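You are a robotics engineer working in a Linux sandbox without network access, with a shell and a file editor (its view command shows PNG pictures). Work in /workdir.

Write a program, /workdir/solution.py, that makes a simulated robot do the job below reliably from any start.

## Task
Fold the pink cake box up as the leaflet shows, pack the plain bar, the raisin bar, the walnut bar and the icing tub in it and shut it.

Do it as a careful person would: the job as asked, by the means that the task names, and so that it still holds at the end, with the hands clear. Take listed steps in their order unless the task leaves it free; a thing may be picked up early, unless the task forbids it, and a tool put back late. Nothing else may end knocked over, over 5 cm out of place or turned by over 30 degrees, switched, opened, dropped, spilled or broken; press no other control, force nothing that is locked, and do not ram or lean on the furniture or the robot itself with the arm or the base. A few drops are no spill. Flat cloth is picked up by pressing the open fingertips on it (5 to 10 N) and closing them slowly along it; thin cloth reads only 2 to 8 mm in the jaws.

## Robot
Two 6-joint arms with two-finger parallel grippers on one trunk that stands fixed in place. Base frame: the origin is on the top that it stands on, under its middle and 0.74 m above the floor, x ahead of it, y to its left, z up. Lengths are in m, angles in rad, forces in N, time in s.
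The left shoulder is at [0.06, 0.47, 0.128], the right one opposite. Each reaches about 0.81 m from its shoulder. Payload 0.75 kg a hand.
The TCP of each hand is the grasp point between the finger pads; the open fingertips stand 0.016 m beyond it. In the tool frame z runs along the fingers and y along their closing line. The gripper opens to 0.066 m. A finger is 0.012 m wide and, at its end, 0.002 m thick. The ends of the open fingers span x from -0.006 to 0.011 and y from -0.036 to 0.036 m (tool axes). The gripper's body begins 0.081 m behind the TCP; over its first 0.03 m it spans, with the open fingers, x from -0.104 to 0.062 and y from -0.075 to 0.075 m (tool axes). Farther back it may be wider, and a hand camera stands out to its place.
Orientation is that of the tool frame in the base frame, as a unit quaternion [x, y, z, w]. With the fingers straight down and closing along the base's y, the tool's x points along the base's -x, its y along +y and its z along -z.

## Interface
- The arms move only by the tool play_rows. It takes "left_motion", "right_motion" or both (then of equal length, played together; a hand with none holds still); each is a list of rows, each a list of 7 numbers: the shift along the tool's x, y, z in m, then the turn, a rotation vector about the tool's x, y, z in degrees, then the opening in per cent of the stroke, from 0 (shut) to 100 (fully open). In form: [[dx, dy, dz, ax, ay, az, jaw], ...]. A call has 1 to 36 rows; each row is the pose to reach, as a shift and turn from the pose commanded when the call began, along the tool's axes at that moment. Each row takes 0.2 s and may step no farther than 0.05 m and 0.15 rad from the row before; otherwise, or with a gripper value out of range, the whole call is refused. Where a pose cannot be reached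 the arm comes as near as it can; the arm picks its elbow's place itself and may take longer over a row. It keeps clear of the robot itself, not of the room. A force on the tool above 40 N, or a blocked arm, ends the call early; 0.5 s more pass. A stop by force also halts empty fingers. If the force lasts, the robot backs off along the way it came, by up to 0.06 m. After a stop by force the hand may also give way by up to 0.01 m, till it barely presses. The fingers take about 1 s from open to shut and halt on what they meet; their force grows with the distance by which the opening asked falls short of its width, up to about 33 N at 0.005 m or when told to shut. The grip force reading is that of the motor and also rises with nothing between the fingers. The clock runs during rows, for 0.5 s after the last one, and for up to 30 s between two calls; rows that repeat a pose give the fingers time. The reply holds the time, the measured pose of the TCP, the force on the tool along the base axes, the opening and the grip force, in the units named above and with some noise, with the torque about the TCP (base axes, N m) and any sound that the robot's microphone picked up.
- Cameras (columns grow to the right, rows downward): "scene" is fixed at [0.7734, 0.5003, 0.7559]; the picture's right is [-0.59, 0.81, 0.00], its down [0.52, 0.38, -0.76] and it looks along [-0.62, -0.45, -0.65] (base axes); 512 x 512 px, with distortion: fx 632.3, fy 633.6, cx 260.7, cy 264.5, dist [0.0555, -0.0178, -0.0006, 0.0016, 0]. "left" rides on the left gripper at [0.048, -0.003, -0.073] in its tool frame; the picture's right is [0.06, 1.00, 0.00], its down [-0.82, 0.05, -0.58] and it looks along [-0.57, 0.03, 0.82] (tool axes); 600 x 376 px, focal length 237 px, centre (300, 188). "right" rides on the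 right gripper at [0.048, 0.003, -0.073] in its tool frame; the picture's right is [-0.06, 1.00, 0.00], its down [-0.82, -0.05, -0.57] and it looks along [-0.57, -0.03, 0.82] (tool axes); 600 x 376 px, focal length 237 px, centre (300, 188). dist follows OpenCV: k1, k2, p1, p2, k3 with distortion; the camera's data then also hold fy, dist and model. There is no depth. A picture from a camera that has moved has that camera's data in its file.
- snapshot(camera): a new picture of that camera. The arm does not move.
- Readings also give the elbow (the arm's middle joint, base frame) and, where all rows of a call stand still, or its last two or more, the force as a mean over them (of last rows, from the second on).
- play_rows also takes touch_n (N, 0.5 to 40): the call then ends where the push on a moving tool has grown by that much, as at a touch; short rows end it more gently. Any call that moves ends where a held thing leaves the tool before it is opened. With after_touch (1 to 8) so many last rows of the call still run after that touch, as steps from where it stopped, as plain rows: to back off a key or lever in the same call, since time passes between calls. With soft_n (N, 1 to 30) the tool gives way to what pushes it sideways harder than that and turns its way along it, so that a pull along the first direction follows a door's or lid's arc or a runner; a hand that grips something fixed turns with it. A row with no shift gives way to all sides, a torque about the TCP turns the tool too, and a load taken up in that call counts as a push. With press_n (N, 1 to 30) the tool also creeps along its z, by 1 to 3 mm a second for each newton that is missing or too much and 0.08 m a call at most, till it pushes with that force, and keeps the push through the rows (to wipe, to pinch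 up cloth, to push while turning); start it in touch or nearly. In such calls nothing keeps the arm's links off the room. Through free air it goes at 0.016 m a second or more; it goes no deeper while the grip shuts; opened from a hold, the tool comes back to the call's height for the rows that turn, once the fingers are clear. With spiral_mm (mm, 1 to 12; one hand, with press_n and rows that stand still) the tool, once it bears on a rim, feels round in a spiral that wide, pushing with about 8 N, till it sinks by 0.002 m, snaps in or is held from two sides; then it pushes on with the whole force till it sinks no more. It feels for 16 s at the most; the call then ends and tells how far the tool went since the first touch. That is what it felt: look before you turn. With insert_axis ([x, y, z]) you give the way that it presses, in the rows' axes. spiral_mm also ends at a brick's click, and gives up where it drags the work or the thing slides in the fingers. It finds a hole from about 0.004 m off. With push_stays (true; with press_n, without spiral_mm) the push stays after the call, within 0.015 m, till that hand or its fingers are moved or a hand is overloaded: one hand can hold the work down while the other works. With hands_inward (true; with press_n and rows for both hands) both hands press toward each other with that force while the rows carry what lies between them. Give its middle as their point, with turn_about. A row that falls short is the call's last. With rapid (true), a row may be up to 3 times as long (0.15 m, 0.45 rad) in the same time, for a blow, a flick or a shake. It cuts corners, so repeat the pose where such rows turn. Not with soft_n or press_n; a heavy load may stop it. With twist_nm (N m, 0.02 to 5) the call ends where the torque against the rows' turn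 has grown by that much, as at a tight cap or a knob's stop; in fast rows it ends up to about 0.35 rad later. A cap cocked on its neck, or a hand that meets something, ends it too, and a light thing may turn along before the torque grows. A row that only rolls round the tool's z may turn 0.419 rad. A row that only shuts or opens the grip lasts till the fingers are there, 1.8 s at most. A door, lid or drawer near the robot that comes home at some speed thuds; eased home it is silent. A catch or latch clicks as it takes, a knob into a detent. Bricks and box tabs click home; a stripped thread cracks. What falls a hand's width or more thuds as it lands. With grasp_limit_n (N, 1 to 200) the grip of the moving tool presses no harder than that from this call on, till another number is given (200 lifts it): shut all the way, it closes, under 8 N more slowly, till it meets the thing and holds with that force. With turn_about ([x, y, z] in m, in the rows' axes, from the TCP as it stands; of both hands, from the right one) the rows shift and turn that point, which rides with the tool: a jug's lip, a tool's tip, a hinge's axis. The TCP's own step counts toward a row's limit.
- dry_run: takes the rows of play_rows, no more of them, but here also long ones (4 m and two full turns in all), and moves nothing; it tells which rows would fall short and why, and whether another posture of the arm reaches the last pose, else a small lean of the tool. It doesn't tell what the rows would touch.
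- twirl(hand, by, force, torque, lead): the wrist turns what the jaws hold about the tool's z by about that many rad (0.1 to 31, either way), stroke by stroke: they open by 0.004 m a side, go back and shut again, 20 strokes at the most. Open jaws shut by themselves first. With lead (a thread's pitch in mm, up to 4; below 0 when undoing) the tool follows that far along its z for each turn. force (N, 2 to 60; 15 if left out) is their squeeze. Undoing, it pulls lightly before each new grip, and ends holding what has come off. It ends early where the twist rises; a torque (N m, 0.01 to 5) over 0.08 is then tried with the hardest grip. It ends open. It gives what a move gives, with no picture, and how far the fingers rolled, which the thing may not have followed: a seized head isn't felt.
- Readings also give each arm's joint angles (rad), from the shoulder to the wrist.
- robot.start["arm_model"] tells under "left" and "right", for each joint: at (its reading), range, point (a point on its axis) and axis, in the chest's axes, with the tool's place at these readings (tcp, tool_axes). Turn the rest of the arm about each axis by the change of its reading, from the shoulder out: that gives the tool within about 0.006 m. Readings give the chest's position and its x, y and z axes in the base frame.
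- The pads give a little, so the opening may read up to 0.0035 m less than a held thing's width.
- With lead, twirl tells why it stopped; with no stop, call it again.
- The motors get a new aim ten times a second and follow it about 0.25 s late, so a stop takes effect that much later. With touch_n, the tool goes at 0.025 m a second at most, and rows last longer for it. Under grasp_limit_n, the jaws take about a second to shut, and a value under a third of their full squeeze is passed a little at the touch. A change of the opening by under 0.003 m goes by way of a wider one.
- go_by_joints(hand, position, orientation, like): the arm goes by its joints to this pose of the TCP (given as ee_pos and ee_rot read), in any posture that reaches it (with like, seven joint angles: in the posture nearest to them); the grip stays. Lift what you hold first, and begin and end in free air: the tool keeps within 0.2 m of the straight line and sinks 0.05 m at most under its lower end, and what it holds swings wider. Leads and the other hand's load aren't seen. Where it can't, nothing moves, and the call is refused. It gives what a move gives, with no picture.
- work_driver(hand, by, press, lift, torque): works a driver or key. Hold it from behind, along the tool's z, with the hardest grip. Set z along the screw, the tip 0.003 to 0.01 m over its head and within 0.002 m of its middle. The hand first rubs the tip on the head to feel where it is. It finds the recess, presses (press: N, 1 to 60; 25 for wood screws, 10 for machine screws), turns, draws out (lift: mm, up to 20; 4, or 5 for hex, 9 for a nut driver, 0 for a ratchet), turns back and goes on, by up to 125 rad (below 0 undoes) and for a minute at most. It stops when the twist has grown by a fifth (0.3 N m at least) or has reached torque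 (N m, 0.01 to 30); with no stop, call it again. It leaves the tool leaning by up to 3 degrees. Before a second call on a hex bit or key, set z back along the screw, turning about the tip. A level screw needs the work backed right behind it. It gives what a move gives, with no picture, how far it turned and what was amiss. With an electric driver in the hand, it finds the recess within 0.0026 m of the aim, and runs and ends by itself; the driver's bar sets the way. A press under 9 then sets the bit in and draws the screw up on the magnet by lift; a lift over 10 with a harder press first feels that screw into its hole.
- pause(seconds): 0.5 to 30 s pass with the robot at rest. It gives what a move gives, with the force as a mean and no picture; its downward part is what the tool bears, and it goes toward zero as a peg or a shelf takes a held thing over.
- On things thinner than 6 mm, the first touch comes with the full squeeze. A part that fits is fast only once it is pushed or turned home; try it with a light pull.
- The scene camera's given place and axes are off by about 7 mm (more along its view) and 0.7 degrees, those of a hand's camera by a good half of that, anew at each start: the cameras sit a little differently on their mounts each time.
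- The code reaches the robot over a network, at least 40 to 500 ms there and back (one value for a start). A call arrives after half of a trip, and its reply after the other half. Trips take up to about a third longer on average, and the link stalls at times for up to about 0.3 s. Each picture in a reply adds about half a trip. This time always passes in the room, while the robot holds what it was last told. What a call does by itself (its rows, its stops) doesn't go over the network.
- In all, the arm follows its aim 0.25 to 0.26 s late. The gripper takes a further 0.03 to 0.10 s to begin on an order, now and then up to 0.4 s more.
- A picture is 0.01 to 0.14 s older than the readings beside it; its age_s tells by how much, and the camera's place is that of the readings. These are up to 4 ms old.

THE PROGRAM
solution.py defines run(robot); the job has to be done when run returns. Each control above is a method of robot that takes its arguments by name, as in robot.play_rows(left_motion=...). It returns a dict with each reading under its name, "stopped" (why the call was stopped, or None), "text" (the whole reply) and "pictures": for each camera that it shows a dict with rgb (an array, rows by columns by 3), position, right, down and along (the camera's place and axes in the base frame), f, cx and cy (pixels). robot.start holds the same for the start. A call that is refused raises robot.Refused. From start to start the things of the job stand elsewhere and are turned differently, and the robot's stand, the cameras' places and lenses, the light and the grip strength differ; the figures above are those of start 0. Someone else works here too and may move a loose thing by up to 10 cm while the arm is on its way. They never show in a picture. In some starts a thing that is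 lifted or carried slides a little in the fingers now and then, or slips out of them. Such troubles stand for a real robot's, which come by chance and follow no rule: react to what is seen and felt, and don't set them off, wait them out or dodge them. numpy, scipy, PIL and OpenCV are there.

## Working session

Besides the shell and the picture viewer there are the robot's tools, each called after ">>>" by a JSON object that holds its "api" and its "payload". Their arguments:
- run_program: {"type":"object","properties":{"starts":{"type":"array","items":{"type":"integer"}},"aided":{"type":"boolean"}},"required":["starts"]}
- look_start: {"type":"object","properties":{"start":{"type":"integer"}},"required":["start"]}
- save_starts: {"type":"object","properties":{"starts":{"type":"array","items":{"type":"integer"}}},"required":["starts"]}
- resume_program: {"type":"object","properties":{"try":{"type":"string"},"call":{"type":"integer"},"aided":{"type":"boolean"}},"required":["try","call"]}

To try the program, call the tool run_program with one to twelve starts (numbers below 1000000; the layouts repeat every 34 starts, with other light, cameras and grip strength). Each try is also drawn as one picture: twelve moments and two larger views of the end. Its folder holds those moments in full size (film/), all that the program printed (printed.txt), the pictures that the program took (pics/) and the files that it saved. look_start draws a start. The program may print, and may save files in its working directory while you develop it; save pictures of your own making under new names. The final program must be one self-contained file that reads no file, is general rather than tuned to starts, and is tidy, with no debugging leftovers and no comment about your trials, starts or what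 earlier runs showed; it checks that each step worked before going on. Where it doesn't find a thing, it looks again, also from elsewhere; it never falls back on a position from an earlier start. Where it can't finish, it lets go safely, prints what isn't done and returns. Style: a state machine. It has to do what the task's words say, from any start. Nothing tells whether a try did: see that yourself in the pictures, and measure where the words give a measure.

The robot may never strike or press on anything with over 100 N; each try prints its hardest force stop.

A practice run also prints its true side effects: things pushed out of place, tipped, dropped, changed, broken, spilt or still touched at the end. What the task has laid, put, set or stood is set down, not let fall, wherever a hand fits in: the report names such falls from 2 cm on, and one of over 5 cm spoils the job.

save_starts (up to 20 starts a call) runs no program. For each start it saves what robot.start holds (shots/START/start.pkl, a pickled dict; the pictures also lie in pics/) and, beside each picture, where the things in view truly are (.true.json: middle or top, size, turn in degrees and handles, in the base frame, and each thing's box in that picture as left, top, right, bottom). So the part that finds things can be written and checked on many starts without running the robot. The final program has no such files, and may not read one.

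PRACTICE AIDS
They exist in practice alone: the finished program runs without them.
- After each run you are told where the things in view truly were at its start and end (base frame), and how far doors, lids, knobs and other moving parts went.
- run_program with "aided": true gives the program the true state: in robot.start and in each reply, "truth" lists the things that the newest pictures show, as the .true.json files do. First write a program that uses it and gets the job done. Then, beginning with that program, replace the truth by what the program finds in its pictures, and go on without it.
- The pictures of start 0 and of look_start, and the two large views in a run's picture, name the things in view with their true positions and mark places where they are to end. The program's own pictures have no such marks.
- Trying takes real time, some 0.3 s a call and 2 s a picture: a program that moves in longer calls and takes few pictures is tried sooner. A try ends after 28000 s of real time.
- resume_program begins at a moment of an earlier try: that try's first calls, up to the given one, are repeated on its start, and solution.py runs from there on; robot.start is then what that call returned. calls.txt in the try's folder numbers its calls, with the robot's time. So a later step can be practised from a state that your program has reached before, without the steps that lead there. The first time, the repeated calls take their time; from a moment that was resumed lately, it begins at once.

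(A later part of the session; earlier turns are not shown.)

```bash
cd /workdir; cat src/p0_math.py src/p1_blank.py src/p2_rig.py
```

```text
"""Fold the pink cake box, pack it and shut it.

Lengths are in mm, hinge and tool angles in degrees, joint angles in rad. A side is +1 (left) or -1 (right).
The box frame lies in the middle of the box's floor, x toward the front wall, y toward the left wall.
"""
import re
from collections import Counter
from contextlib import contextmanager

import cv2
import numpy as np
from scipy import ndimage
from scipy.optimize import least_squares
from scipy.spatial.transform import Rotation

LEFT, RIGHT = 1, -1
SIDES = (RIGHT, LEFT)
UP = np.array([0.0, 0.0, 1.0])


class Setback(Exception):
    """An attempt went wrong; it may be made again."""


class Stopped(Setback):
    """The robot ended a move early."""


class Failed(Exception):
    """A step cannot be finished."""


# ---------------------------------------------------------------- geometry

def vec(*values):
    return np.array(values, float)


def unit(v):
    return v / (np.linalg.norm(v, axis=-1, keepdims=True) + 1e-12)


def turn(rotvec):
    return cv2.Rodrigues(np.asarray(rotvec, float))[0]


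def turn_of(matrix):
    return Rotation.from_matrix(matrix).as_rotvec()


def rx(a):
    c, s = np.cos(a), np.sin(a)
    return np.array([[1, 0, 0], [0, c, -s], [0, s, c]])


def ry(a):
    c, s = np.cos(a), np.sin(a)
    return np.array([[c, 0, s], [0, 1, 0], [-s, 0, c]])


def rz(a):
    c, s = np.cos(a), np.sin(a)
    return np.array([[c, -s, 0], [s, c, 0], [0, 0, 1]])


def sin(degrees):
    return np.sin(np.radians(degrees))


def cos(degrees):
    return np.cos(np.radians(degrees))


def ramp(x, xs, ys):
    return float(np.interp(x, xs, ys))


def wrap(angle, period=360.0):
    return (angle + period / 2) % period - period / 2


# ---------------------------------------------------------------- the arms' kinematics

TOOL_AXES = np.array([[0, 0, 1.0], [0, 1, 0], [-1, 0, 0]])
UPPER_ARM, ELBOW_OFFSET, FOREARM, HAND, FINGERTIP = 300.0, 60.0, 300.0, 199.7, 16.0
JOINT_RANGE = np.array([[-3.05, 3.05], [-1.81, 1.22], [0.04, 3.1], [-3.05, 3.05], [-1.83, 2.19], [-3.05, 3.05]])
STROKE = 66.0


def tool(heading, pitch, roll=0.0):
    """The fingers point along a heading, pitch below level; with no roll the jaws close level, camera beneath."""
    return rz(np.radians(heading)) @ ry(np.radians(pitch)) @ TOOL_AXES @ rz(np.radians(roll))


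def chain(side, q):
    """Axes and places of the six joints, and the pose of the fingertips."""
    shoulder = vec(60, 470 * side, 128)
    waist = rz(-side * q[0])
    elbow = shoulder + waist @ ry(q[1]) @ vec(ELBOW_OFFSET, 0, UPPER_ARM)
    forearm = waist @ ry(q[1] + q[2] - np.pi / 2) @ rx(-side * q[3])
    wrist = elbow + forearm[:, 0] * FOREARM
    hand = forearm @ ry(q[4]) @ rx(-side * q[5]) @ TOOL_AXES
    axes = np.array([-side * UP, waist[:, 1], waist[:, 1], -side * forearm[:, 0], forearm[:, 1], -side * hand[:, 2]])
    places = np.array([shoulder, shoulder, elbow, wrist, wrist, wrist])
    return axes, places, wrist + hand[:, 2] * (HAND + FINGERTIP), hand


def forward(side, q):
    return chain(side, q)[2:]


def inverse(side, tip, hand, near):
    """The joint angles nearest to near that put the fingertips at a pose."""
    wrist = tip - hand[:, 2] * (HAND + FINGERTIP) - vec(60, 470 * side, 128)
    upper, bend = np.hypot(UPPER_ARM, ELBOW_OFFSET), np.arctan2(ELBOW_OFFSET, UPPER_ARM)
    reach = np.linalg.norm(wrist)
    if reach > upper + FOREARM - 0.5:
        raise Setback("a pose is out of reach")
    heading = np.arctan2(wrist[1], wrist[0])
    lift = np.arccos((upper ** 2 + reach ** 2 - FOREARM ** 2) / (2 * upper * reach))
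    q1 = np.arctan2(np.hypot(*wrist[:2]), wrist[2]) - lift - bend
    q2 = np.pi + bend - np.arccos((upper ** 2 + FOREARM ** 2 - reach ** 2) / (2 * upper * FOREARM))
    m = (rz(heading) @ ry(q1 + q2 - np.pi / 2)).T @ hand @ TOOL_AXES.T
    options = [vec(-side * heading, q1, q2, -side * np.arctan2(g * m[1, 0], -g * m[2, 0]),
                   g * np.arccos(np.clip(m[0, 0], -1, 1)), -side * np.arctan2(g * m[0, 1], g * m[0, 2]))
               for g in (1, -1)]
    return min(options, key=lambda q: np.abs(wrap(q - near, 2 * np.pi))[3:] @ vec(1, 1, 0.3))


# ---------------------------------------------------------------- the blank

def blank_panels():
    """Each panel's parent, a point on its crease, the crease's axis and its outline, on the flat blank."""
    def across(*half):
        return list(half) + [(x, -y) for x, y in reversed(half)]

    panels = {
        "floor": (None, None, None, across((-61, 96), (61, 96))),
        "front": ("floor", (61, 0), (0, -1), across((61, 93.5), (117, 93.5), (117, 10), (110, 7), (107, 0.1))),
        "back": ("floor", (-61, 0), (0, 1), across((-118, 93.5), (-61, 93.5))),
        "lid": ("back", (-118, 0), (0, 1), across((-238, 88), (-118, 88))),
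        "tuck": ("lid", (-238, 0), (0, 1), across((-289, 70), (-285, 79.5), (-276, 83.5), (-238, 83.5))),
    }
    ear = [(63, 93.5), (115.5, 93.5), (113.5, 125), (100.5, 150), (66, 150), (63, 147)]
    wing = [(-119.5, 88), (-124.5, 101), (-137.5, 115), (-155, 127.5), (-171, 136), (-215, 136), (-231.5, 88)]
    for s in SIDES:
        for kind, parent, crease, outline in (
                ("front ear", "front", 93.5, ear),
                ("back ear", "back", 93.5, [(-x, y) for x, y in ear]),
                ("wing", "lid", 88, wing),
                ("outer", "floor", 96, [(-61, 96), (61, 96), (61, 153), (-61, 153)]),
                ("top", ("outer", s), 153, [(-59, 153), (59, 153), (59, 157.7), (-59, 157.7)]),
                ("inner", ("top", s), 157.7, [(-57.5, 157.7), (57.5, 157.7), (55.5, 213), (-55.5, 213)])):
            panels[kind, s] = (parent, (0, s * crease), (s, 0), [(x, s * y) for x, y in outline])
    return panels


def carried(hinge):
    """The panels that a crease moves."""
    return [hinge] + [panel for name in HINGES if PANELS[name][0] == hinge for panel in carried(name)]


def rolled_angles(side):
    return {(kind, side): 90.0 for kind in ("outer", "top", "inner", "front ear", "back ear")}


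PANELS = blank_panels()
HINGES = [name for name in PANELS if name != "floor"]
CARRIED = {name: carried(name) for name in HINGES}
NUMBERS = {name: number for number, name in enumerate(PANELS, 1)}
LIMITS = {name: {"front": (-8, 96), "back": (-4, 96), "lid": (-65, 105), "tuck": (-25, 115), "outer": (-4, 96),
                 "top": (-4, 100), "inner": (-4, 120)}.get(name if isinstance(name, str) else name[0], (-50, 125))
          for name in HINGES}
HALF_CARD = 1.0


def rim_samples(outline, spacing=4.0):
    """Points along an outline, each with the outline's direction there."""
    corners = np.array([(x, y, 0.0) for x, y in outline])
    points, ways = [], []
    for a, b in zip(corners, np.roll(corners, -1, 0)):
        count = int(np.linalg.norm(b - a) / spacing)
        points += [a + (b - a) * (k + 0.5) / count for k in range(count)]
        ways += [unit(b - a)] * count
    return np.array(points), np.array(ways)


RIMS = {name: rim_samples(panel[3]) for name, panel in PANELS.items()}


class Box:
    """Where the box lies and how far each crease is bent."""

    def __init__(self, x, y, yaw, angles=None):
        self.place = vec(x, y, yaw)
        self.angles = {name: 0.0 for name in HINGES} | (angles or {})

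    def bent(self, angles):
        return Box(*self.place, self.angles | angles)

    def rolled(self, side):
        return self.angles["outer", side] > 80 and self.angles["top", side] + self.angles["inner", side] > 155

    @property
    def axes(self):
        return rz(np.radians(self.place[2]))

    def at(self, *point):
        return self.axes @ vec(*point) + vec(*self.place[:2], 0)

    def own(self, point):
        """A point of the base frame in the box frame."""
        return (point - self.at(0, 0, 0)) @ self.axes

    def frames(self):
        """For each panel, the turn and shift that take its place on the flat blank into the base frame."""
        frames = {"floor": (self.axes, self.at(0, 0, HALF_CARD))}
        for name in HINGES:
            parent, crease, axis, _ = PANELS[name]
            axes, shift = frames[parent]
            bend, crease = turn(vec(*axis, 0) * np.radians(self.angles[name])), vec(*crease, 0)
            frames[name] = (axes @ bend, shift + axes @ (crease - bend @ crease))
        return frames

    def outlines(self):
        return {name: np.array([(x, y, 0.0) for x, y in PANELS[name][3]]) @ axes.T + shift
                for name, (axes, shift) in self.frames().items()}


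# ---------------------------------------------------------------- moving the arms

JOINT_FRICTION = vec(1.7, 12, 8, 2.7, 4, 2.7) / 1000
JOINT_STIFFNESS = vec(70, 170, 185, 100, 130, 9) * 1000
ROWS_PER_CALL = 36


def camera_mount(side):
    """Place and axes of a hand's camera in the frame of the fingertips."""
    along = unit(vec(-0.574, 0.034 * side, 0.818))
    right = vec(0.06 * side, 0.998, 0)
    right = unit(right - along * (right @ along))
    return vec(47.7, -2.7 * side, -73.2 - FINGERTIP), np.column_stack([right, np.cross(along, right), along])


def sag(side, q):
    """How far each joint's command lies beyond the joint when it only bears the arm."""
    axes, places, _, hand = chain(side, q)

    def rise(joint, arm):
        return np.cross(axes[joint], arm)[2]

    return vec(0, 44e-6 * rise(1, places[3] - places[1]), 23e-6 * rise(2, places[3] - places[2]),
               rise(3, 0.010 * hand[:, 2] - 0.0023 * hand[:, 0]), rise(4, 0.004 * hand[:, 2] - 0.001 * hand[:, 0]), 0)


def give(side, q, force):
    """How far each joint's command must lead for the fingertips to push with a force."""
    axes, places, tip, _ = chain(side, q)
    return np.cross(axes, tip - places) @ force / JOINT_STIFFNESS


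def stride(side, start, end):
    """The way between two postures, in rows of the greatest length."""
    (tip, hand), (new_tip, new_hand) = forward(side, start), forward(side, end)
    return max(np.linalg.norm(new_tip - tip) / 44, np.linalg.norm(turn_of(new_hand @ hand.T)) / 0.14)


class Arm:
    """One arm: its readings, their errors, and what it is believed to have been told."""

    def __init__(self, side, reading):
        self.side, self.name = side, "left" if side == LEFT else "right"
        self.errors = np.zeros(15)  # joint offsets, shift of the base, shift and turn of the camera
        self.way = np.zeros(6)  # the way each joint last went, -1 to 1
        self.jaw = STROKE
        self.read(reading)
        self.resync()

    def read(self, reading):
        self.q = np.delete(reading[self.name + "_joint angles"], 2)
        self.force = vec(*reading[self.name + "_force"])
        self.width = 1000 * reading[self.name + "_width"]

    def resync(self):
        """Take the arm as standing free where it is read."""
        self.aim = self.q.copy()
        self.told = self.q + sag(self.side, self.q) + JOINT_FRICTION * self.way

    def relocate(self, aim):
        """Take the command as lying elsewhere than was believed."""
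        self.aim, self.told = aim, self.told + aim - self.aim

    def pose(self, q=None, errors=None):
        """True pose of the fingertips."""
        errors = self.errors if errors is None else errors
        tip, hand = forward(self.side, (self.q if q is None else q) + errors[:6])
        return tip + errors[6:9], hand

    def camera(self, q, errors=None):
        errors = self.errors if errors is None else errors
        (tip, hand), (place, axes) = self.pose(q, errors), camera_mount(self.side)
        return tip + hand @ (place + errors[9:12]), hand @ turn(errors[12:15]) @ axes

    def joints(self, tip, hand, near=None):
        near = self.aim if near is None else near
        return inverse(self.side, tip - self.errors[6:9], hand, near) - self.errors[:6]

    def posture(self, tip, hand, wrist=1):
        """The joint angles for a pose with the wrist bent the usual way (1) or the other (-1)."""
        q = self.joints(tip, hand)
        return q if q[4] * wrist > 0 else self.joints(tip, hand, q * vec(1, 1, 1, 1, -1, 1) + vec(0, 0, 0, np.pi, 0, np.pi))

    def leaning(self, waypoint, force):
        """The waypoint to command so that the fingertips rest at this one while they push with a force."""
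        tip, hand, jaw = waypoint
        q = self.joints(tip, hand)
        return (*self.pose(q + give(self.side, q, force)), jaw)

    def line(self, waypoints, step=20.0, swing=7.0, after=None):
        """Rows along straight lines through (tip, hand, jaw) waypoints; None keeps a part as it is."""
        q, jaw = after[-1] if after else (self.aim, self.jaw)
        (tip, hand), rows = self.pose(q), []
        for waypoint in waypoints:
            new_tip, new_hand, new_jaw = (*waypoint, None, None)[:3]
            shift = np.zeros(3) if new_tip is None else new_tip - tip
            twist = np.zeros(3) if new_hand is None else turn_of(new_hand @ hand.T)
            opening = 0.0 if new_jaw is None else new_jaw - jaw
            count = int(max(np.linalg.norm(shift) / step, np.degrees(np.linalg.norm(twist)) / swing,
                            abs(opening) / 13) + 0.999) or 1
            for k in np.arange(1, count + 1) / count:
                q = self.joints(tip + shift * k, turn(twist * k) @ hand, q)
                rows.append((q, jaw + opening * k))
            tip, hand, jaw = tip + shift, turn(twist) @ hand, jaw + opening
        return rows

    def still(self, count):
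        return [(self.aim, self.jaw)] * count

    def sweep(self, goal, jaw=None):
        """Rows straight through the joints to a posture."""
        postures = np.linspace(self.aim, goal, 13)
        count = int(15 * max(stride(self.side, a, b) for a, b in zip(postures, postures[1:]))) + 1
        return [(self.aim + (goal - self.aim) * (k + 1) / count, self.jaw if jaw is None else jaw)
                for k in range(count)]

    def command(self, rows):
        """The commands for rows, led by what sag and friction will take away and cut to the length of a step."""
        commands = []
        for q, jaw in rows:
            if (q < JOINT_RANGE[:, 0]).any() or (q > JOINT_RANGE[:, 1]).any():
                raise Setback(f"a pose is beyond the joints of the {self.name} arm")
            self.way = np.clip(self.way + (q - self.aim) / (0.001 + 0.5 * JOINT_FRICTION), -1, 1)
            told = q + sag(self.side, q) + JOINT_FRICTION * self.way
            count = int(stride(self.side, self.told, told)) + 1
            commands += [(self.told + (told - self.told) * (k + 1) / count, jaw) for k in range(count)]
            self.aim, self.jaw, self.told = q, jaw, told
        return commands

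    def encode(self, start, commands):
        """Commands as the robot takes them: shifts and turns from the command at the start."""
        tip, hand = forward(self.side, start)
        motion = []
        for told, jaw in commands:
            new_tip, new_hand = forward(self.side, told)
            shift = hand.T @ (new_tip - tip - (new_hand[:, 2] - hand[:, 2]) * FINGERTIP) / 1000
            motion.append([*map(float, shift), *map(float, np.degrees(turn_of(hand.T @ new_hand))),
                           float(np.clip(100 * jaw / STROKE, 0, 100))])
        return motion


class Rig:
    """Both arms and the cameras."""

    def __init__(self, robot):
        self.robot = robot
        self.arms = {side: Arm(side, robot.start) for side in SIDES}
        self.scene_pose = None
        self.reply = robot.start
        self.clicks = 0
        self.holder = None  # the arm that pins the card, and its force
        self.laden = False

    def take(self, reply):
        self.reply = reply
        self.clicks += str(reply.get("heard")).count("click")
        for arm in self.arms.values():
            arm.read(reply)

    def play(self, rows, free=True, **options):
        """Play rows of one arm or both; free tells that the hands end touching nothing.

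        Card that springs from between the fingers ends a call too; the rest of the rows is then played on.
        """
        commands = {arm: [(arm.told, arm.jaw)] + arm.command(own) for arm, own in rows.items()}
        length = max(map(len, commands.values()))
        commands = {arm: own + own[-1:] * (length - len(own)) for arm, own in commands.items()}
        for last in range(0, length - 1, ROWS_PER_CALL):
            motions = {arm.name + "_motion": arm.encode(own[last][0], own[last + 1:last + 1 + ROWS_PER_CALL])
                       for arm, own in commands.items()}
            self.take(self.robot.play_rows(**motions, **options))
            if self.reply["stopped"]:
                break
        stopped = self.reply["stopped"]
        if free or stopped:
            for arm in rows:
                arm.resync()
        if stopped and (self.laden or "left the tool" not in stopped):
            raise Stopped(stopped)
        if stopped:
            row = last + int(re.search(r"\d+|$", stopped)[0] or 1)
            if self.holder and self.holder[0] not in rows:
                self.pin(*self.holder)
            self.play({arm: own[min(row, len(own)) - 1:] for arm, own in rows.items()}, free, **options)

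    def move(self, arm, *waypoints, step=20.0, swing=7.0, free=True, **options):
        self.play({arm: arm.line(waypoints, step, swing)}, free, **options)

    def settle(self, arm, tip, hand, tolerance=1.5):
        """Take out what a move through free air has left undone."""
        for _ in range(3):
            now_tip, now_hand = arm.pose()
            if np.linalg.norm(now_tip - tip) < tolerance and np.linalg.norm(turn_of(hand @ now_hand.T)) < 0.02:
                break
            self.move(arm, (tip, hand), (None,))
        if np.linalg.norm(arm.pose()[0] - tip) > 7:
            raise Setback(f"the {arm.name} hand does not get to its place")

    def reach(self, arm, *waypoints, **options):
        self.move(arm, *waypoints, **options)
        self.settle(arm, *waypoints[-1][:2])

    def swing(self, arm, goal, jaw=None):
        """Go to a posture straight through the joints."""
        if goal[4] * arm.q[4] < 0:
            tip, hand = forward(arm.side, goal)
            self.take(self.robot.go_by_joints(
                hand=arm.name, position=list(map(float, (tip - hand[:, 2] * FINGERTIP) / 1000)),
                orientation=list(map(float, Rotation.from_matrix(hand).as_quat())),
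                like=list(map(float, np.insert(goal, 2, 0.0)))))
            arm.resync()
        self.play({arm: arm.sweep(goal, jaw)})

    def press(self, rows, force):
        """Play rows while pressing down on what lies just below the fingertips."""
        down = unit(sum(forward(arm.side, arm.told)[1].T @ -UP for arm in rows))
        self.play(rows, False, press_n=force, insert_axis=list(map(float, down)))
        for arm in rows:
            (tip, hand), sunk = arm.pose(arm.aim), arm.pose(arm.q + give(arm.side, arm.q, -force * UP))[0]
            arm.relocate(arm.joints(vec(tip[0], tip[1], sunk[2]), hand))

    def pin(self, arm, force):
        """Press straight down on what lies just below the fingertips, and keep pressing."""
        tip, hand = forward(arm.side, arm.told)
        way = unit(forward(arm.side, arm.told + give(arm.side, arm.told, -UP))[0] - tip)
        self.play({arm: arm.still(12)}, False, press_n=float(force * -way[2]), push_stays=True,
                  insert_axis=list(map(float, hand.T @ way)))
        arm.relocate(arm.q + give(arm.side, arm.q, -force * UP))

    def pause(self, seconds):
        self.take(self.robot.pause(seconds=seconds))

    def look(self, arm=None):
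        """A new picture of a hand's camera, or of the scene camera."""
        name = arm.name if arm else "scene"
        view = View(self.robot.snapshot(camera=name)["pictures"][name])
        if arm:
            place, axes = camera_mount(arm.side)
            hand = view.axes @ axes.T
            view.arm, view.q = arm, inverse(arm.side, view.place - hand @ place, hand, arm.q)
            view.place, view.axes = arm.camera(view.q)
        elif self.scene_pose:
            view.place, view.axes = self.scene_pose
        return view
```

```bash
cd /workdir; cat src/p3_vision.py
```

```text
# ---------------------------------------------------------------- seeing the card

def sample(image, uv):
    return ndimage.map_coordinates(image, [uv[..., 1], uv[..., 0]], order=1, mode="nearest")


def filled(uv, shape):
    return cv2.fillPoly(np.zeros(shape, np.uint8), [np.round(uv * 16).astype(np.int32)], 1, cv2.LINE_8, 4)


class View:
    """A picture, its camera, and which of its pixels show card or bare table."""

    def __init__(self, picture):
        self.rgb = np.asarray(picture["rgb"])
        self.place = 1000 * vec(*picture["position"])
        self.axes = Rotation.from_matrix(np.column_stack([picture[k] for k in ("right", "down", "along")])).as_matrix()
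        self.focal = vec(picture["f"], picture.get("fy") or picture["f"])
        self.centre = vec(picture["cx"], picture["cy"])
        self.lens = picture.get("dist")
        self.arm = self.q = None
        red, green, blue = np.moveaxis(cv2.GaussianBlur(self.rgb.astype(np.float32), (0, 0), 0.7) + 4, 2, 0)
        self.magenta, self.warmth, self.light = np.log(red * blue / green ** 2), np.log(red / blue), red
        self.rosiness = (red + blue) / 2 - green
        likely = (self.magenta > 0.17) & (red > 110) & (np.abs(self.warmth - 0.25) < 0.3)
        magenta, warmth = (np.median(self.magenta[likely]), np.median(self.warmth[likely])) if likely.sum() > 300 \
            else (0.33, 0.25)
        self.card = ((self.magenta > magenta - 0.17) & (np.abs(self.warmth - warmth - 0.03) < 0.2)
                     & (red > 70)).astype(np.float32)
        self.table = ((self.magenta < magenta - 0.39) & (np.abs(self.warmth - warmth + 0.25) < 0.2)
                      & (green > 60)).astype(np.float32)
        high, low = np.max([red, green, blue], 0), np.min([red, green, blue], 0)
        self.bare = (1 - self.card) * (high > 70) * (low > 0.5 * high)  # neither card, nor a hand, nor food

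    def project(self, points):
        local = (points - self.place) @ self.axes
        depth = np.maximum(local[..., 2], 5.0)
        x, y = local[..., 0] / depth, local[..., 1] / depth
        if self.lens is not None:
            k1, k2, p1, p2, k3 = self.lens
            r = np.minimum(x * x + y * y, 1.0)
            gain = 1 + k1 * r + k2 * r ** 2 + k3 * r ** 3
            x, y = x * gain + 2 * p1 * x * y + p2 * (r + 2 * x * x), y * gain + p1 * (r + 2 * y * y) + 2 * p2 * x * y
        return np.stack([x, y], -1) * self.focal + self.centre

    def holds(self, uv):
        rows, columns = self.card.shape
        return (uv[..., 0] > 1) & (uv[..., 0] < columns - 2) & (uv[..., 1] > 1) & (uv[..., 1] < rows - 2)

    def polygon(self, corners):
        """The pixels of a polygon's corners, cut off close before the camera."""
        depth, kept = (corners - self.place) @ self.axes[:, 2] - 10, []
        if depth.min() > 0:
            return self.project(corners)
        for a, b, da, db in zip(corners, np.roll(corners, -1, 0), depth, np.roll(depth, -1)):
            kept += [a] * int(da > 0) + ([a + (b - a) * da / (da - db)] if da * db < 0 else [])
        return self.project(np.array(kept)) if kept else np.full((3, 2), -9.0)

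    def cover(self, polygons):
        """Mask of what some polygons in space cover in the picture."""
        return np.max([filled(self.polygon(corners), self.card.shape) for corners in polygons], 0)

    def on_plane(self, image, xs, ys, height):
        """An image laid out on a level plane: rows along x, columns along y; 0 beyond the picture."""
        grid = np.stack(np.meshgrid(xs, ys, [height], indexing="ij"), -1)[:, :, 0]
        uv = self.project(grid)
        uv[(grid - self.place) @ self.axes[:, 2] < 10] = -9
        return cv2.remap(image, *np.moveaxis(uv.astype(np.float32), 2, 0), cv2.INTER_LINEAR)


def search_place(views, box, panels, reach, swing, cell=4.0):
    """The place within a reach and a swing at which the margins of some flat panels lie on card, with none around.

    Gives the box and a score of up to 1.
    """
    span, half = int(reach / cell), int(320 / cell)
    xs, ys = box.place[:2, None] + cell * np.arange(-span - half, span + half + 1)
    card, bare = (np.max([view.on_plane(getattr(view, kind), xs, ys, 2) for view in views], 0)
                  for kind in ("card", "bare"))
    solid, best = card * (1 - bare), (-np.inf, None)
    for yaw in box.place[2] + np.arange(-swing, swing + 1, 2):
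        outlines = Box(0, 0, yaw, box.angles).outlines()
        masks = {name: filled(corners[:, 1::-1] / cell + half, (2 * half + 1,) * 2) for name, corners in outlines.items()}
        flat = np.max([masks[name] for name in panels if outlines[name][:, 2].max() < 12], 0).astype(np.float32)
        whole = np.max(list(masks.values()), 0).astype(np.float32)
        band, border = flat - cv2.erode(flat, np.ones((9, 9))), cv2.dilate(whole, np.ones((9, 9))) - whole
        score = cv2.matchTemplate(solid, band - border, cv2.TM_CCORR) / band.sum()
        i, j = np.unravel_index(np.argmax(score), score.shape)
        if score[i, j] > best[0]:
            best = (score[i, j], Box(xs[i + half], ys[j + half], yaw, box.angles))
    return best[1], best[0]


def misfits(view, shapes, pixels=9000):
    """How badly each of some shapes explains a picture: card where its panels are, and each panel of one shade."""
    moving = [name for name in PANELS if any(np.abs(shape[name] - shapes[0][name]).max() > 0.01 for shape in shapes)]
    polygons = [{name: view.polygon(shape[name]) for name in moving or PANELS} for shape in shapes]
    corners = np.vstack([uv for own in polygons for uv in own.values()])
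    size = view.card.shape[::-1]
    low, high = (np.clip(edge, 0, size).astype(int) for edge in (corners.min(0) - 6, corners.max(0) + 6))
    if (high - low).min() < 4:
        return np.zeros(len(shapes))
    stride = int(np.sqrt(np.prod(high - low) / pixels)) + 1
    window = np.s_[low[1]:high[1]:stride, low[0]:high[0]:stride]
    card, bare, shade = view.card[window], view.bare[window], np.log(view.light[window])
    x, y = ((np.arange(low[k], high[k], stride, dtype=np.float32) - view.centre[k]) / view.focal[k] for k in (0, 1))

    def paint(labels, nearness, name, corners, uv):
        normal = np.cross(corners[1] - corners[0], corners[-1] - corners[0])
        a, b, c = normal @ view.axes / (normal @ (corners[0] - view.place) + 1e-6)
        own = (a * x + c) + b * y[:, None]
        shown = filled((uv - low) / stride, card.shape).view(bool) & (own > nearness)
        labels[shown], nearness[shown] = NUMBERS[name], own[shown]

    still = np.zeros(card.shape, int), np.full(card.shape, -1.0)
    for name in PANELS.keys() - polygons[0].keys():
        paint(*still, name, shapes[0][name], view.polygon(shapes[0][name]))
    costs, on_card = [], card > 0
    for shape, own in zip(shapes, polygons):
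        labels, nearness = (layer.copy() for layer in still)
        for name, uv in own.items():
            paint(labels, nearness, name, shape[name], uv)
        owners, shades = labels[on_card], shade[on_card]
        means = np.bincount(owners, shades) / np.maximum(np.bincount(owners), 1)
        spread = 0.6 * np.minimum(((shades - means[owners]) / 0.3) ** 2, 1)
        costs.append(np.where(owners > 0, spread, 1).sum() + bare[labels > 0].sum())
    return np.array(costs) * stride ** 2


def best_fitting(views, boxes, extra=0.0):
    shapes = [box.outlines() for box in boxes]
    return boxes[np.argmin(sum(misfits(view, shapes) for view in views) + extra)]


def search_angles(views, box, hinges, reach, step):
    """Try each of some creases at other angles, alone and with the next crease bent back as far."""
    for hinge in hinges:
        kind, side = (hinge, None) if isinstance(hinge, str) else hinge
        fold = {("top", side): 0.5, ("inner", side): 0.5}
        moves = {"back": [{"back": 1, "lid": -1}], "lid": [{"lid": 1, "tuck": -1}], "inner": None,
                 "outer": [{hinge: 1} | {name: -share for name, share in fold.items()}]}.get(kind, [])
        for move in [] if moves is None else [fold] if kind == "top" else [{hinge: 1}] + moves:
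            boxes, changes = [], []
            for change in np.arange(-reach, reach + 1, step):
                angles = {name: box.angles[name] + share * change for name, share in move.items()}
                if change == 0 or all(LIMITS[name][0] <= angle <= LIMITS[name][1] for name, angle in angles.items()):
                    boxes.append(box.bent(angles))
                    changes.append(abs(change))
            box = best_fitting(views, boxes, 0.3 * vec(*changes))
    return box


def find_table_edge(views):
    """The x at which the table's top ends in front."""
    xs, ys = np.arange(240, 460, 1.0), np.arange(-420, 420, 2.0)
    votes = 0
    for view in views:
        table = view.on_plane(view.table, xs, ys, 0)
        other = view.on_plane(1 - np.maximum(view.table, view.card), xs, ys, 0)
        inside, beyond = (ndimage.uniform_filter1d(a, 16, 0) for a in (table, other))
        votes = votes + (inside[:-16] * beyond[16:]).sum(1)
    return float(xs[np.argmax(votes) + 8] - 0.5)


def match_edges(view, box, radius):
    """Pair the box's silhouette with the card's edges in a picture: points, panels, gradients and misses in px."""
    frames, outlines = box.frames(), box.outlines()
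    points = np.vstack([RIMS[name][0] @ axes.T + shift for name, (axes, shift) in frames.items()])
    ways = np.vstack([RIMS[name][1] @ axes.T for name, (axes, _) in frames.items()])
    owners = np.concatenate([[NUMBERS[name]] * len(RIMS[name][0]) for name in frames])
    faces = np.array([axes[:, 2] for axes, _ in frames.values()])[owners - 1]
    uv = view.project(points)
    slope = np.stack([view.project(points + e * 0.1) - uv for e in np.eye(3)], -1) * 10
    normal = unit(np.einsum("nij,nj->ni", slope, ways)) @ np.array([[0, 1], [-1, 0]])
    cover = view.cover(outlines.values()).astype(np.float32)
    sides = [np.max([sample(cover, uv + s * d * normal) for d in (2.5, 5)], 0) > 0.3 for s in (1, -1)]
    normal[sides[0]] *= -1
    gradient = np.einsum("ni,nij->nj", normal, slope)
    keep = (sides[0] != sides[1]) & view.holds(uv) & ((points - view.place) @ view.axes[:, 2] > 25)
    points, owners, normal, gradient, uv, faces = (a[keep] for a in (points, owners, normal, gradient, uv, faces))
    uv = uv + normal * HALF_CARD * np.abs((gradient * faces).sum(1))[:, None]

    offsets = np.arange(-radius - 3, radius + 3.1, 0.5)
    line = uv[:, None] + offsets[:, None] * normal[:, None]
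    card, bare, inside = (np.cumsum(np.pad(a, ((0, 0), (1, 0))), 1) / 6 for a in (
        sample(view.card, line), sample(view.table, line), view.holds(line).astype(float)))
    score = (2 * card[:, 6:-6] - card[:, :-12] - card[:, 12:]) * (inside[:, 12:] - inside[:, :-12] > 1.99)
    offsets, each = offsets[5:-6] + 0.25, np.arange(len(uv))
    best = np.argmax(score + 0.3 * (bare[:, 12:] - bare[:, 6:-6]) - 0.3 * np.abs(offsets) / radius, 1)
    miss = offsets[best]
    profile = sample(view.rosiness, uv[:, None] + (miss[:, None] + np.arange(-3, 3.1, 0.5))[..., None] * normal[:, None])
    high, low = profile[:, :2].mean(1)[:, None], profile[:, -2:].mean(1)[:, None]
    miss = miss + 6.5 * (np.clip((profile - low) / np.maximum(high - low, 1), 0, 1).mean(1) - 0.5)
    beyond = uv + (miss + 3)[:, None] * normal
    weight = np.where(sample(view.table, beyond) > 0.5, 1.0, np.where(sample(view.light, beyond) > 75, 0.4, 0.1))
    weight = weight * (score[each, best] > 0.7)
    return points, owners, gradient, miss, weight


def fit_box(views, box, radii, place_sd=(1e-3,) * 3, angle_sd=None, camera_sd=(1.0, 0.004)):
    """Move the box, its creases and the cameras, each within its doubt, till the silhouettes fit the pictures.

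    Gives the box, the information matrix (box, creases, cameras) and the number of edge points that agree.
    """
    angle_sd = angle_sd or {}
    box, names = box.bent({}), list(angle_sd)
    first = 3 + len(names)
    prior = 1 / vec(*place_sd, *angle_sd.values(), *([camera_sd[0]] * 3 + [camera_sd[1]] * 3) * len(views)) ** 2
    total = np.zeros(len(prior))
    for radius in radii:
        frames, blocks = box.frames(), []
        for k, view in enumerate(views):
            points, owners, gradient, miss, weight = match_edges(view, box, radius)
            slopes = np.zeros((len(points), len(prior)))
            slopes[:, :2] = gradient[:, :2]
            slopes[:, 2] = np.radians(np.cross(points - box.at(0, 0, 0), gradient)[:, 2])
            for column, name in enumerate(names, 3):
                (axes, shift), (_, crease, axis, _) = frames[name], PANELS[name]
                moment = np.cross(points - axes @ vec(*crease, 0) - shift, gradient) @ (axes @ vec(*axis, 0))
                slopes[:, column] = np.radians(moment) * np.isin(owners, [NUMBERS[n] for n in CARRIED[name]])
            slopes[:, first + 6 * k:first + 6 * k + 6] = -np.c_[gradient, np.cross(points - view.place, gradient)]
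            blocks.append((slopes, miss, weight))
        slopes, miss, weight = (np.concatenate(parts) for parts in zip(*blocks))
        scale, trust = max(radius / 4, 0.7), weight / (1 + (miss / radius) ** 2)
        for _ in range(6):
            information = slopes.T @ (slopes * trust[:, None]) / (2 * scale) ** 2
            step = np.linalg.solve(information + np.diag(prior), slopes.T @ (trust * miss) / (2 * scale) ** 2 - prior * total)
            trust = weight / (1 + ((miss - slopes @ step) / scale) ** 2) ** 2
        total += step
        box.place += step[:3]
        for name, change in zip(names, step[3:]):
            box.angles[name] += change
        for view, change in zip(views, step[first:].reshape(-1, 6)):
            view.place, view.axes = view.place + change[:3], turn(change[3:]) @ view.axes
    return box, information, float(trust.sum())


def read_box(views, before, expected):
    """The box as some pictures show it after a step that may have done all, part or none of what was expected."""
    changed = [name for name in HINGES if abs(expected.angles[name] - before.angles[name]) > 12]
    unchanged = [name for name in PANELS if not any(name in CARRIED[hinge] for hinge in changed)]
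    box = best_fitting(views, [search_place(views, expected, unchanged, 128, 30)[0], expected])
    if changed:
        guesses = [box.bent({name: before.angles[name] + share * (expected.angles[name] - before.angles[name])
                             for name in changed}) for share in (1, 0.5, 0)]
        box = best_fitting(views, [search_angles(views, guess, changed, 30, 10) for guess in guesses])
    for side in filter(box.rolled, SIDES):
        box = box.bent(rolled_angles(side))
    free = [name for name in HINGES if not any(name in rolled_angles(side) for side in filter(box.rolled, SIDES))]
    box = fit_box(views, box, (8, 6, 4), (4, 4, 2), dict.fromkeys(free, 4.0))[0]
    box = search_angles(views, search_angles(views, box, free, 42, 7), free, 6, 1.5)
    return fit_box(views, box, (4, 3, 3), (2, 2, 1), dict.fromkeys(free, 1.5))[0]


ERROR_SD = vec(0.012, 0.012, 0.012, 0.06, 0.05, 0.06, 5, 5, 5, 3, 3, 3, 0.005, 0.005, 0.005)


FINGER_CORNERS = np.array([[7.0, -33.3, 0], [7.0, 33.3, 0]])


def corner_rays(arm, errors):
    """Where the far corners of the open fingertips lie before the hand's camera, at unit depth."""
    place, axes = camera_mount(arm.side)
    local = (FINGER_CORNERS - place - errors[9:12]) @ turn(errors[12:15]) @ axes
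    return local[:, :2] / local[:, 2:]


def find_fingertips(arm, views):
    """The same corners as the pictures show them: the fingers are what stays dark in all of them."""
    light = np.percentile([view.light for view in views], 85, axis=0)
    rays = []
    for ray, inward in zip(corner_rays(arm, np.zeros(15)), (1, -1)):
        offsets = np.stack(np.meshgrid(*[np.arange(-28, 28, 0.25)] * 2), -1)
        uv = ray * views[0].focal + views[0].centre + offsets
        patch = sample(light, uv)
        dark = uv[patch < 0.45 * np.percentile(patch, 2) + 0.55 * np.percentile(patch, 90)]
        if not 0.03 < len(dark) / patch.size < 0.7:
            return None
        rays.append((dark[np.argmax(dark @ vec(0.55 * inward, -0.84))] - views[0].centre) / views[0].focal)
    return np.array(rays)


def calibrate(rig, box, sightings, fingertips):
    """The arms' errors and the blank's place that best explain where the hand cameras were seen to be.

    A sighting is (arm, joints, camera place and axes in the box frame, root of their information matrix).
    """
    def misfit(x):
        errors, there = {RIGHT: x[3:18] * ERROR_SD, LEFT: x[18:] * ERROR_SD}, Box(*(box.place + x[:3]))
        parts = [x[:3] / 50, x[3:]]
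        for arm, q, place, axes, root in sightings:
            own_place, own_axes = arm.camera(q, errors[arm.side])
            miss = root @ np.r_[there.axes.T @ (own_place - there.at(0, 0, 0)) - place,
                                turn_of(there.axes.T @ own_axes @ axes.T)]
            parts.append(miss / (1 + (miss @ miss) / 20) ** 0.35)
        for arm, rays in fingertips.items():
            miss = (corner_rays(arm, errors[arm.side]) - rays).ravel() / 0.005
            parts.append(miss / (1 + (miss @ miss) / 20) ** 0.35)
        return np.concatenate(parts)

    start = np.r_[np.zeros(3), rig.arms[RIGHT].errors / ERROR_SD, rig.arms[LEFT].errors / ERROR_SD]
    result = least_squares(misfit, start, method="lm", xtol=1e-4, ftol=1e-4)
    rig.arms[RIGHT].errors, rig.arms[LEFT].errors = result.x[3:18] * ERROR_SD, result.x[18:] * ERROR_SD
    return Box(*(box.place + result.x[:3])), result.fun[33:]


def sight(view, box, doubt):
    """Where a hand's camera was, seen from the flat blank; None if too little of the blank shows."""
    radii = [r for r in (50, 50, 35, 35, 25, 18, 12, 8, 6, 4, 3, 3) if r <= 50 * doubt]
    _, information, support = fit_box([view], box, radii, camera_sd=(20 * doubt, 0.08 * doubt))
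    if support < 40:
        return None
    into_box = np.kron(np.eye(2), box.axes.T)
    spread = np.linalg.inv(information[3:, 3:] + np.diag([1e-4] * 3 + [10.0] * 3))
    spread = into_box @ spread @ into_box.T + np.diag([0.6 ** 2] * 3 + [0.002 ** 2] * 3)
    return (view.arm, view.q, box.axes.T @ (view.place - box.at(0, 0, 0)), box.axes.T @ view.axes,
            np.linalg.inv(np.linalg.cholesky(spread)))
```

```bash
cd /workdir; cat src/p4_moves.py src/p5_sight.py src/p7_machine.py
```

```text
# ---------------------------------------------------------------- moves in the frame of the box

PARKED = vec(0.2, -0.45, 1.75, 0, 1.7, 0)


def facing(side, heading, pitch, roll=0.0):
    """A tool that points from its arm's side toward the other; headings above 0 turn it toward the robot."""
    return tool(-side * (90 + heading), pitch, -side * roll)


class Moves:
    """Waypoints are (fingertips, hand, jaw). Points are given in the box frame with y toward the arm's side."""

    def __init__(self, robot):
        self.rig = Rig(robot)
        self.arms = self.rig.arms
        self.box = None

    def mirrored(self, side, vector):
        return self.box.axes @ (vec(*vector) * (1, side, 1))

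    def station(self, side, point, attitude, jaw=0.0, panel="floor", angles=None, finger=None):
        """A waypoint in a panel's frame; with finger, the point is the fingertip that lies that way."""
        axes, shift = self.box.bent(angles or {}).frames()[panel]
        hand, tip = facing(side, *attitude), vec(point[0], side * point[1], point[2] - HALF_CARD * (panel == "floor"))
        if finger is not None:
            tip -= hand[:, 1] * np.sign(hand[:, 1] @ (vec(*finger) * (1, side, 1))) * jaw / 2
        return axes @ tip + shift, axes @ hand, jaw

    def fork(self, side, first, second, way, panel="floor", angles=None):
        """A waypoint that has the two fingertips at two points of a panel's frame, pointing about that way."""
        axes, shift = self.box.bent(angles or {}).frames()[panel]
        first, second, way = (axes @ (vec(*v) * (1, side, 1)) for v in (first, second, way))
        across = side * unit(first - second)
        along = unit(way - across * (way @ across))
        hand = np.column_stack([np.cross(across, along), across, along])
        return shift + (first + second) / 2, hand, float(np.linalg.norm(first - second))

    def on_panel(self, side, panel, point, angles):
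        """Where a point of the flat blank comes to lie in the box frame."""
        axes, shift = Box(0, 0, 0, self.box.angles | angles).frames()[panel]
        return (axes @ (vec(*point) * (1, side, 1)) + shift) * (1, side, 1)

    def pushing(self, side, waypoint, force):
        """The waypoint to command so that the fingertips rest at this one while they push with a force."""
        return self.arms[side].leaning(waypoint, self.mirrored(side, force))

    def enter(self, side, waypoint, offset=(0, 0, 90), wrist=1):
        """Swing to a place beside a waypoint, and go straight in from there, slowly at the end."""
        arm, (tip, hand, jaw), offset = self.arms[side], waypoint, self.mirrored(side, offset)
        self.rig.swing(arm, arm.posture(tip + offset, hand, wrist), jaw)
        rows = arm.line([(tip + 14 * unit(offset), hand)])
        self.rig.play({arm: rows + arm.line([waypoint], 5, after=rows)})
        self.rig.settle(arm, tip, hand)

    def follow(self, side, waypoints, step=7.0, swing=5.0):
        """Go through waypoints in touch with the card."""
        self.rig.move(self.arms[side], *waypoints, step=step, swing=swing, free=False)

    def track(self, side, waypoints, lead=(0, 0, 0), limit=12):
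        """Go through waypoints one by one, leading by what the card's push has held the fingertips back.

        A waypoint may end with the force that is expected there.
        """
        arm, lead = self.arms[side], vec(*lead)
        for tip, hand, jaw, *force in waypoints:
            self.follow(side, [self.pushing(side, (tip + lead, hand, jaw), force or (0, 0, 0))], 9, 6)
            lead = np.clip(lead + 0.8 * (tip - arm.pose()[0]), -limit, limit)
        return lead

    def bear(self, side, goal, way):
        """Push on one way in small steps, till the fingertips are level with a goal or the force is great."""
        arm, way = self.arms[side], self.mirrored(side, way)
        for _ in range(5):
            wanting = (goal - arm.pose()[0]) @ way
            if wanting < 0.8 or np.linalg.norm(arm.force) > 27:
                break
            tip, hand = arm.pose(arm.aim)
            self.follow(side, [(tip + way * min(wanting + 0.5, 4), hand), (None,)])

    @contextmanager
    def straining(self):
        """A stop inside only ends the push early; the holding hand, which it has eased, presses anew."""
        try:
            yield
        except Stopped:
            if self.rig.holder:
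                self.rig.pin(*self.rig.holder)

    def leave(self, side, *offsets):
        """Let a hand's push go, then draw it off by offsets, the first one slowly."""
        arm = self.arms[side]
        start, hand = arm.pose()
        tips = [start + self.mirrored(side, offset) for offset in offsets]
        rows = arm.line([(start, hand), (tips[0],)], 8)
        self.rig.play({arm: rows + arm.line([(tip,) for tip in tips[1:]], 25, after=rows)})

    def hold(self, side, x, y, attitude, force=24):
        """Pin the card to the table with the shut fingertips."""
        self.enter(side, self.station(side, (x, y, 8), attitude), (0, 20, 100))
        self.rig.pin(self.arms[side], force)
        self.rig.holder = self.arms[side], force

    def hold_ear(self, side, wall, force=20):
        """Grip a folded ear and take it down to the floor, which keeps its wall upright; then pin the card."""
        def astride(z, jaw):
            return self.station(side, (33 if wall == "front" else -27, 92, z), (0, 85, 90), jaw)

        self.enter(side, astride(17, 40), (0, 15, 75))
        self.follow(side, [astride(17, 0)] * 3 + [astride(7, 0)], 3)
        self.rig.pin(self.arms[side], force)
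        self.rig.holder = self.arms[side], force

    def release(self, side):
        """Take a pressing hand off the card."""
        arm, self.rig.holder = self.arms[side], None
        if 0.7 < arm.width < 10:
            self.rig.move(arm, (*arm.pose(), 26), (None,))
        self.leave(side, (0, 0, 25), (0, 0, 65), (0, 20, 110))

    def both(self, postures):
        """Take both hands, open, to postures high over the table."""
        for arm in self.arms.values():
            if arm.q[4] < 0:
                self.rig.swing(arm, PARKED)
        self.rig.play({arm: arm.sweep(postures[side], STROKE) for side, arm in self.arms.items()})

    def park(self):
        self.both({side: PARKED for side in SIDES})

    def retreat(self):
        """Let go of whatever the fingers touch and draw the hands back and up, the holding hand last."""
        holder, self.rig.holder = self.rig.holder, None
        if holder:
            self.rig.pin(*holder)
        for arm in sorted(self.arms.values(), key=lambda arm: bool(holder) and arm is holder[0]):
            tip, hand = arm.pose()
            if holder and arm is holder[0]:
                self.release(arm.side)
            elif tip[2] < 220:
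                back = tip - 45 * hand[:, 2] + 5 * UP
                self.rig.move(arm, (tip, hand, min(arm.width + 14, STROKE)), (None,), (back,), step=8, grasp_limit_n=200)
                self.rig.move(arm, (back + max(160 - back[2], 40) * UP,))

    def viewpoint(self, side, target, hand, distance, slant=15):
        """The posture in which a hand's camera sees a point; at a slant of 28 it lies between the fingertips."""
        camera = target - distance * hand @ vec(-sin(slant), 0, cos(slant))
        return self.arms[side].posture(camera - hand @ camera_mount(side)[0], hand)

    def look_from(self, side, *viewpoint):
        self.rig.swing(self.arms[side], self.viewpoint(side, *viewpoint), STROKE)
        return self.rig.look(self.arms[side])

    def note(self, *words):
        pass


# ---------------------------------------------------------------- looking

SURVEY = ((0, 88, 0, 330), (0, 70, 0, 210), (20, 75, 70, 260), (10, 55, 90, 220), (35, 55, 0, 260), (-15, 50, 0, 280),
          (-10, 60, -80, 230), (0, 80, -90, 200))


class Looks(Moves):
    """What is known of the box, the table's edge and the things to pack, and the looks that tell it."""

    def __init__(self, robot):
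        super().__init__(robot)
        self.edge = None
        self.things = {}

    def find(self):
        self.park()
        self.box, share = find_blank([self.rig.look()])

    def survey(self):
        """Learn each arm's errors from pictures of the flat blank."""
        sightings, fingertips, seen_from = [], {}, []
        for side in SIDES:
            arm, views = self.arms[side], []
            for heading, pitch, roll, distance in SURVEY:
                target = vec(max(self.box.place[0] - 10, 200), max(self.box.place[1], -60), 0)
                views.append(self.look_from(side, target, facing(side, heading, pitch, roll), distance, 28))
                seen = sight(views[-1], self.box, 1.0 if sum(s[0] is arm for s in sightings) < 3 else 0.5)
                if seen:
                    sightings.append(seen)
                    self.box, _ = calibrate(self.rig, self.box, sightings, fingertips)
            rays = find_fingertips(arm, views)
            if rays is not None:
                fingertips[arm] = rays
            seen_from += views
            self.park()
        self.box, misses = calibrate(self.rig, self.box, sightings, fingertips)
        for view in seen_from:
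            view.place, view.axes = view.arm.camera(view.q)
        self.edge = find_table_edge(seen_from)
        self.note("survey", np.linalg.norm(misses[:6 * len(sightings)].reshape(-1, 6), axis=1), misses[6 * len(sightings):], self.edge)

    def watch(self):
        """Pictures of the box from the scene camera and from both sides."""
        target = self.box.at(-20, 0, 30)
        self.both({side: self.viewpoint(side, target, facing(side, 15, 57), 340, 20) for side in SIDES})
        views = [self.rig.look(arm) for arm in self.arms.values()]
        self.park()
        return views + [self.rig.look()]

    def observe(self):
        self.watch()

    def glance(self):
        self.rig.look()

    def seek(self, name):
        self.look_from(LEFT, vec(140, 265, 20), tool(-90, 90), 300)

    def spot(self, name):
        self.rig.look(self.arms[LEFT])


# ---------------------------------------------------------------- the state machine

LIFTING_PLACE = vec(-52, -100, 25)  # x from the table's edge, y, yaw: the lid is clear of the robot's pole
REGRIPPING_PLACE = vec(-52, -100, 37)
WORKING_PLACE = vec(-30, -95, 0)
PACKING_PLACE = vec(235, -2, 0)  # x from the robot
SIDE_NAMES = {LEFT: "left", RIGHT: "right"}


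class Job(Steps):
    """Each state looks at what was last seen, and either makes one more attempt or names the next state."""

    def __init__(self, robot):
        super().__init__(robot)
        self.attempts = Counter()
        self.clicks = Counter()
        self.state = "start"
        self.states = {"start": self.state_start, "back wall": self.state_back_wall, "front wall": self.state_front_wall,
                       "ears": self.state_ears, "side walls": self.state_side_walls, "wings": self.state_wings,
                       "packing": self.state_packing, "shutting": self.state_shutting}

    def run(self):
        while self.state != "done":
            self.state = self.states[self.state]() or self.state

    def attempt(self, task, step, *arguments, limit=4):
        """Make one attempt at a task, then get the hands clear and look at what came of it."""
        if self.attempts[task] >= limit:
            raise Failed(f"could not {task}")
        self.attempts[task] += 1
        try:
            step(*arguments)
        except (Setback, self.rig.robot.Refused) as trouble:
            print(f"Trying to {task}: {trouble}")
            self.retreat()
        self.observe()
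        self.note(task, None)

    def short(self, hinge, angle, task):
        """Whether a crease is short of an angle; each repeated attempt lets a little more pass."""
        return self.box.angles[hinge] < angle - 2 * max(self.attempts[task] - 1, 0)

    def astray(self, goal, slack):
        """Whether the box lies off a place by more than a slack at the ends of its side flaps."""
        x, y, yaw = np.abs(self.box.place - goal)
        return x + 205 * sin(yaw) > slack or y > 12

    def line_up(self, place, slack):
        """Bring the box to a place at the table's edge; tells whether it was there already."""
        goal, task = place + vec(self.edge, 0, 0), f"line the box up for the {self.state}"
        if not self.astray(goal, slack + 1.5 * self.attempts[task]):
            return True
        finished = [side for side in SIDES if self.box.rolled(side)]
        self.attempt(task, *((self.slide_tray, finished[0]) if finished else (self.drag,)), goal, limit=8)
        return False

    def at_packing_place(self):
        if not self.astray(PACKING_PLACE, 24):
            return True
        self.attempt("slide the tray to the things", self.slide_tray, LEFT, PACKING_PLACE, limit=8)
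        return False

    def state_start(self):
        self.find()
        self.survey()
        return "back wall"

    def state_back_wall(self):
        task = "fold the back wall"
        if not self.short("back", 80, task):
            return "front wall"
        if self.line_up(LIFTING_PLACE, 12) if self.box.angles["back"] < 20 else self.line_up(REGRIPPING_PLACE, 20):
            self.attempt(task, self.back_wall, 1.5 * self.attempts[task], limit=5)

    def state_front_wall(self):
        task = "fold the front wall"
        if not self.short("front", 84, task):
            return "ears"
        if self.line_up(WORKING_PLACE, 8):
            self.attempt(task, self.front_wall, 153 if self.box.angles["front"] > 65 else 147)

    def state_ears(self):
        for side in SIDES:
            task = f"fold the {SIDE_NAMES[side]} ears"
            walls = [wall for wall in ("front", "back") if self.short((wall + " ear", side), 80, task)]
            if walls:
                if self.line_up(WORKING_PLACE, 25):
                    self.attempt(task, self.ears, side, walls, 154 + 2 * self.attempts[task])
                return None
        return "side walls"

    def state_side_walls(self):
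        for side in SIDES:
            name, clicks = SIDE_NAMES[side], self.rig.clicks
            if self.box.rolled(side):
                if self.clicks[side] >= 2 or self.attempts[f"latch the {name} wall"] >= 3:
                    continue
                self.attempt(f"latch the {name} wall", self.latch, side)
            else:
                self.clicks[side] = 0
                leaning = [wall for wall in ("front", "back") if self.short(wall, 80, "stand the walls up")]
                if leaning and not self.box.rolled(-side):
                    self.attempt("stand the walls up", self.ears, -side, leaning, 130)
                elif self.box.angles["outer", side] > 25 or self.line_up(WORKING_PLACE, 9):
                    self.attempt(f"roll the {name} wall", self.side_wall, side, limit=5)
            self.clicks[side] += self.rig.clicks - clicks
            return None
        return "wings"

    def state_wings(self):
        if not all(map(self.box.rolled, SIDES)):
            return "side walls"
        for side in SIDES:
            task = f"fold the {SIDE_NAMES[side]} wing"
            if self.short(("wing", side), 86, task):
                if self.at_packing_place():
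                    self.attempt(task, self.wing, side, 4 * (self.box.angles["wing", side] > 70))
                return None
        return "packing"

    def packed(self, name):
        if name not in self.things:
            return False
        x, y, _ = self.box.own(self.things[name][0])
        return abs(x) < 50 and abs(y) < 60

    def state_packing(self):
        if not all(map(self.box.rolled, SIDES)):
            return "side walls"
        for name in SLOTS:
            if not self.packed(name):
                if self.at_packing_place():
                    self.attempt(f"pack the {name}", self.pack, name)
                return None
        return "shutting"

    def state_shutting(self):
        angles = self.box.angles
        if angles["lid"] > 84 and angles["tuck"] > 75:
            return "done"
        if angles["tuck"] > 30 and angles["lid"] > 5:
            self.attempt("shut the lid", self.shut)
        elif angles["lid"] > -20 or self.at_packing_place():
            self.attempt("crease the tuck", self.crease)


def run(robot):
    Job(robot).run()
```

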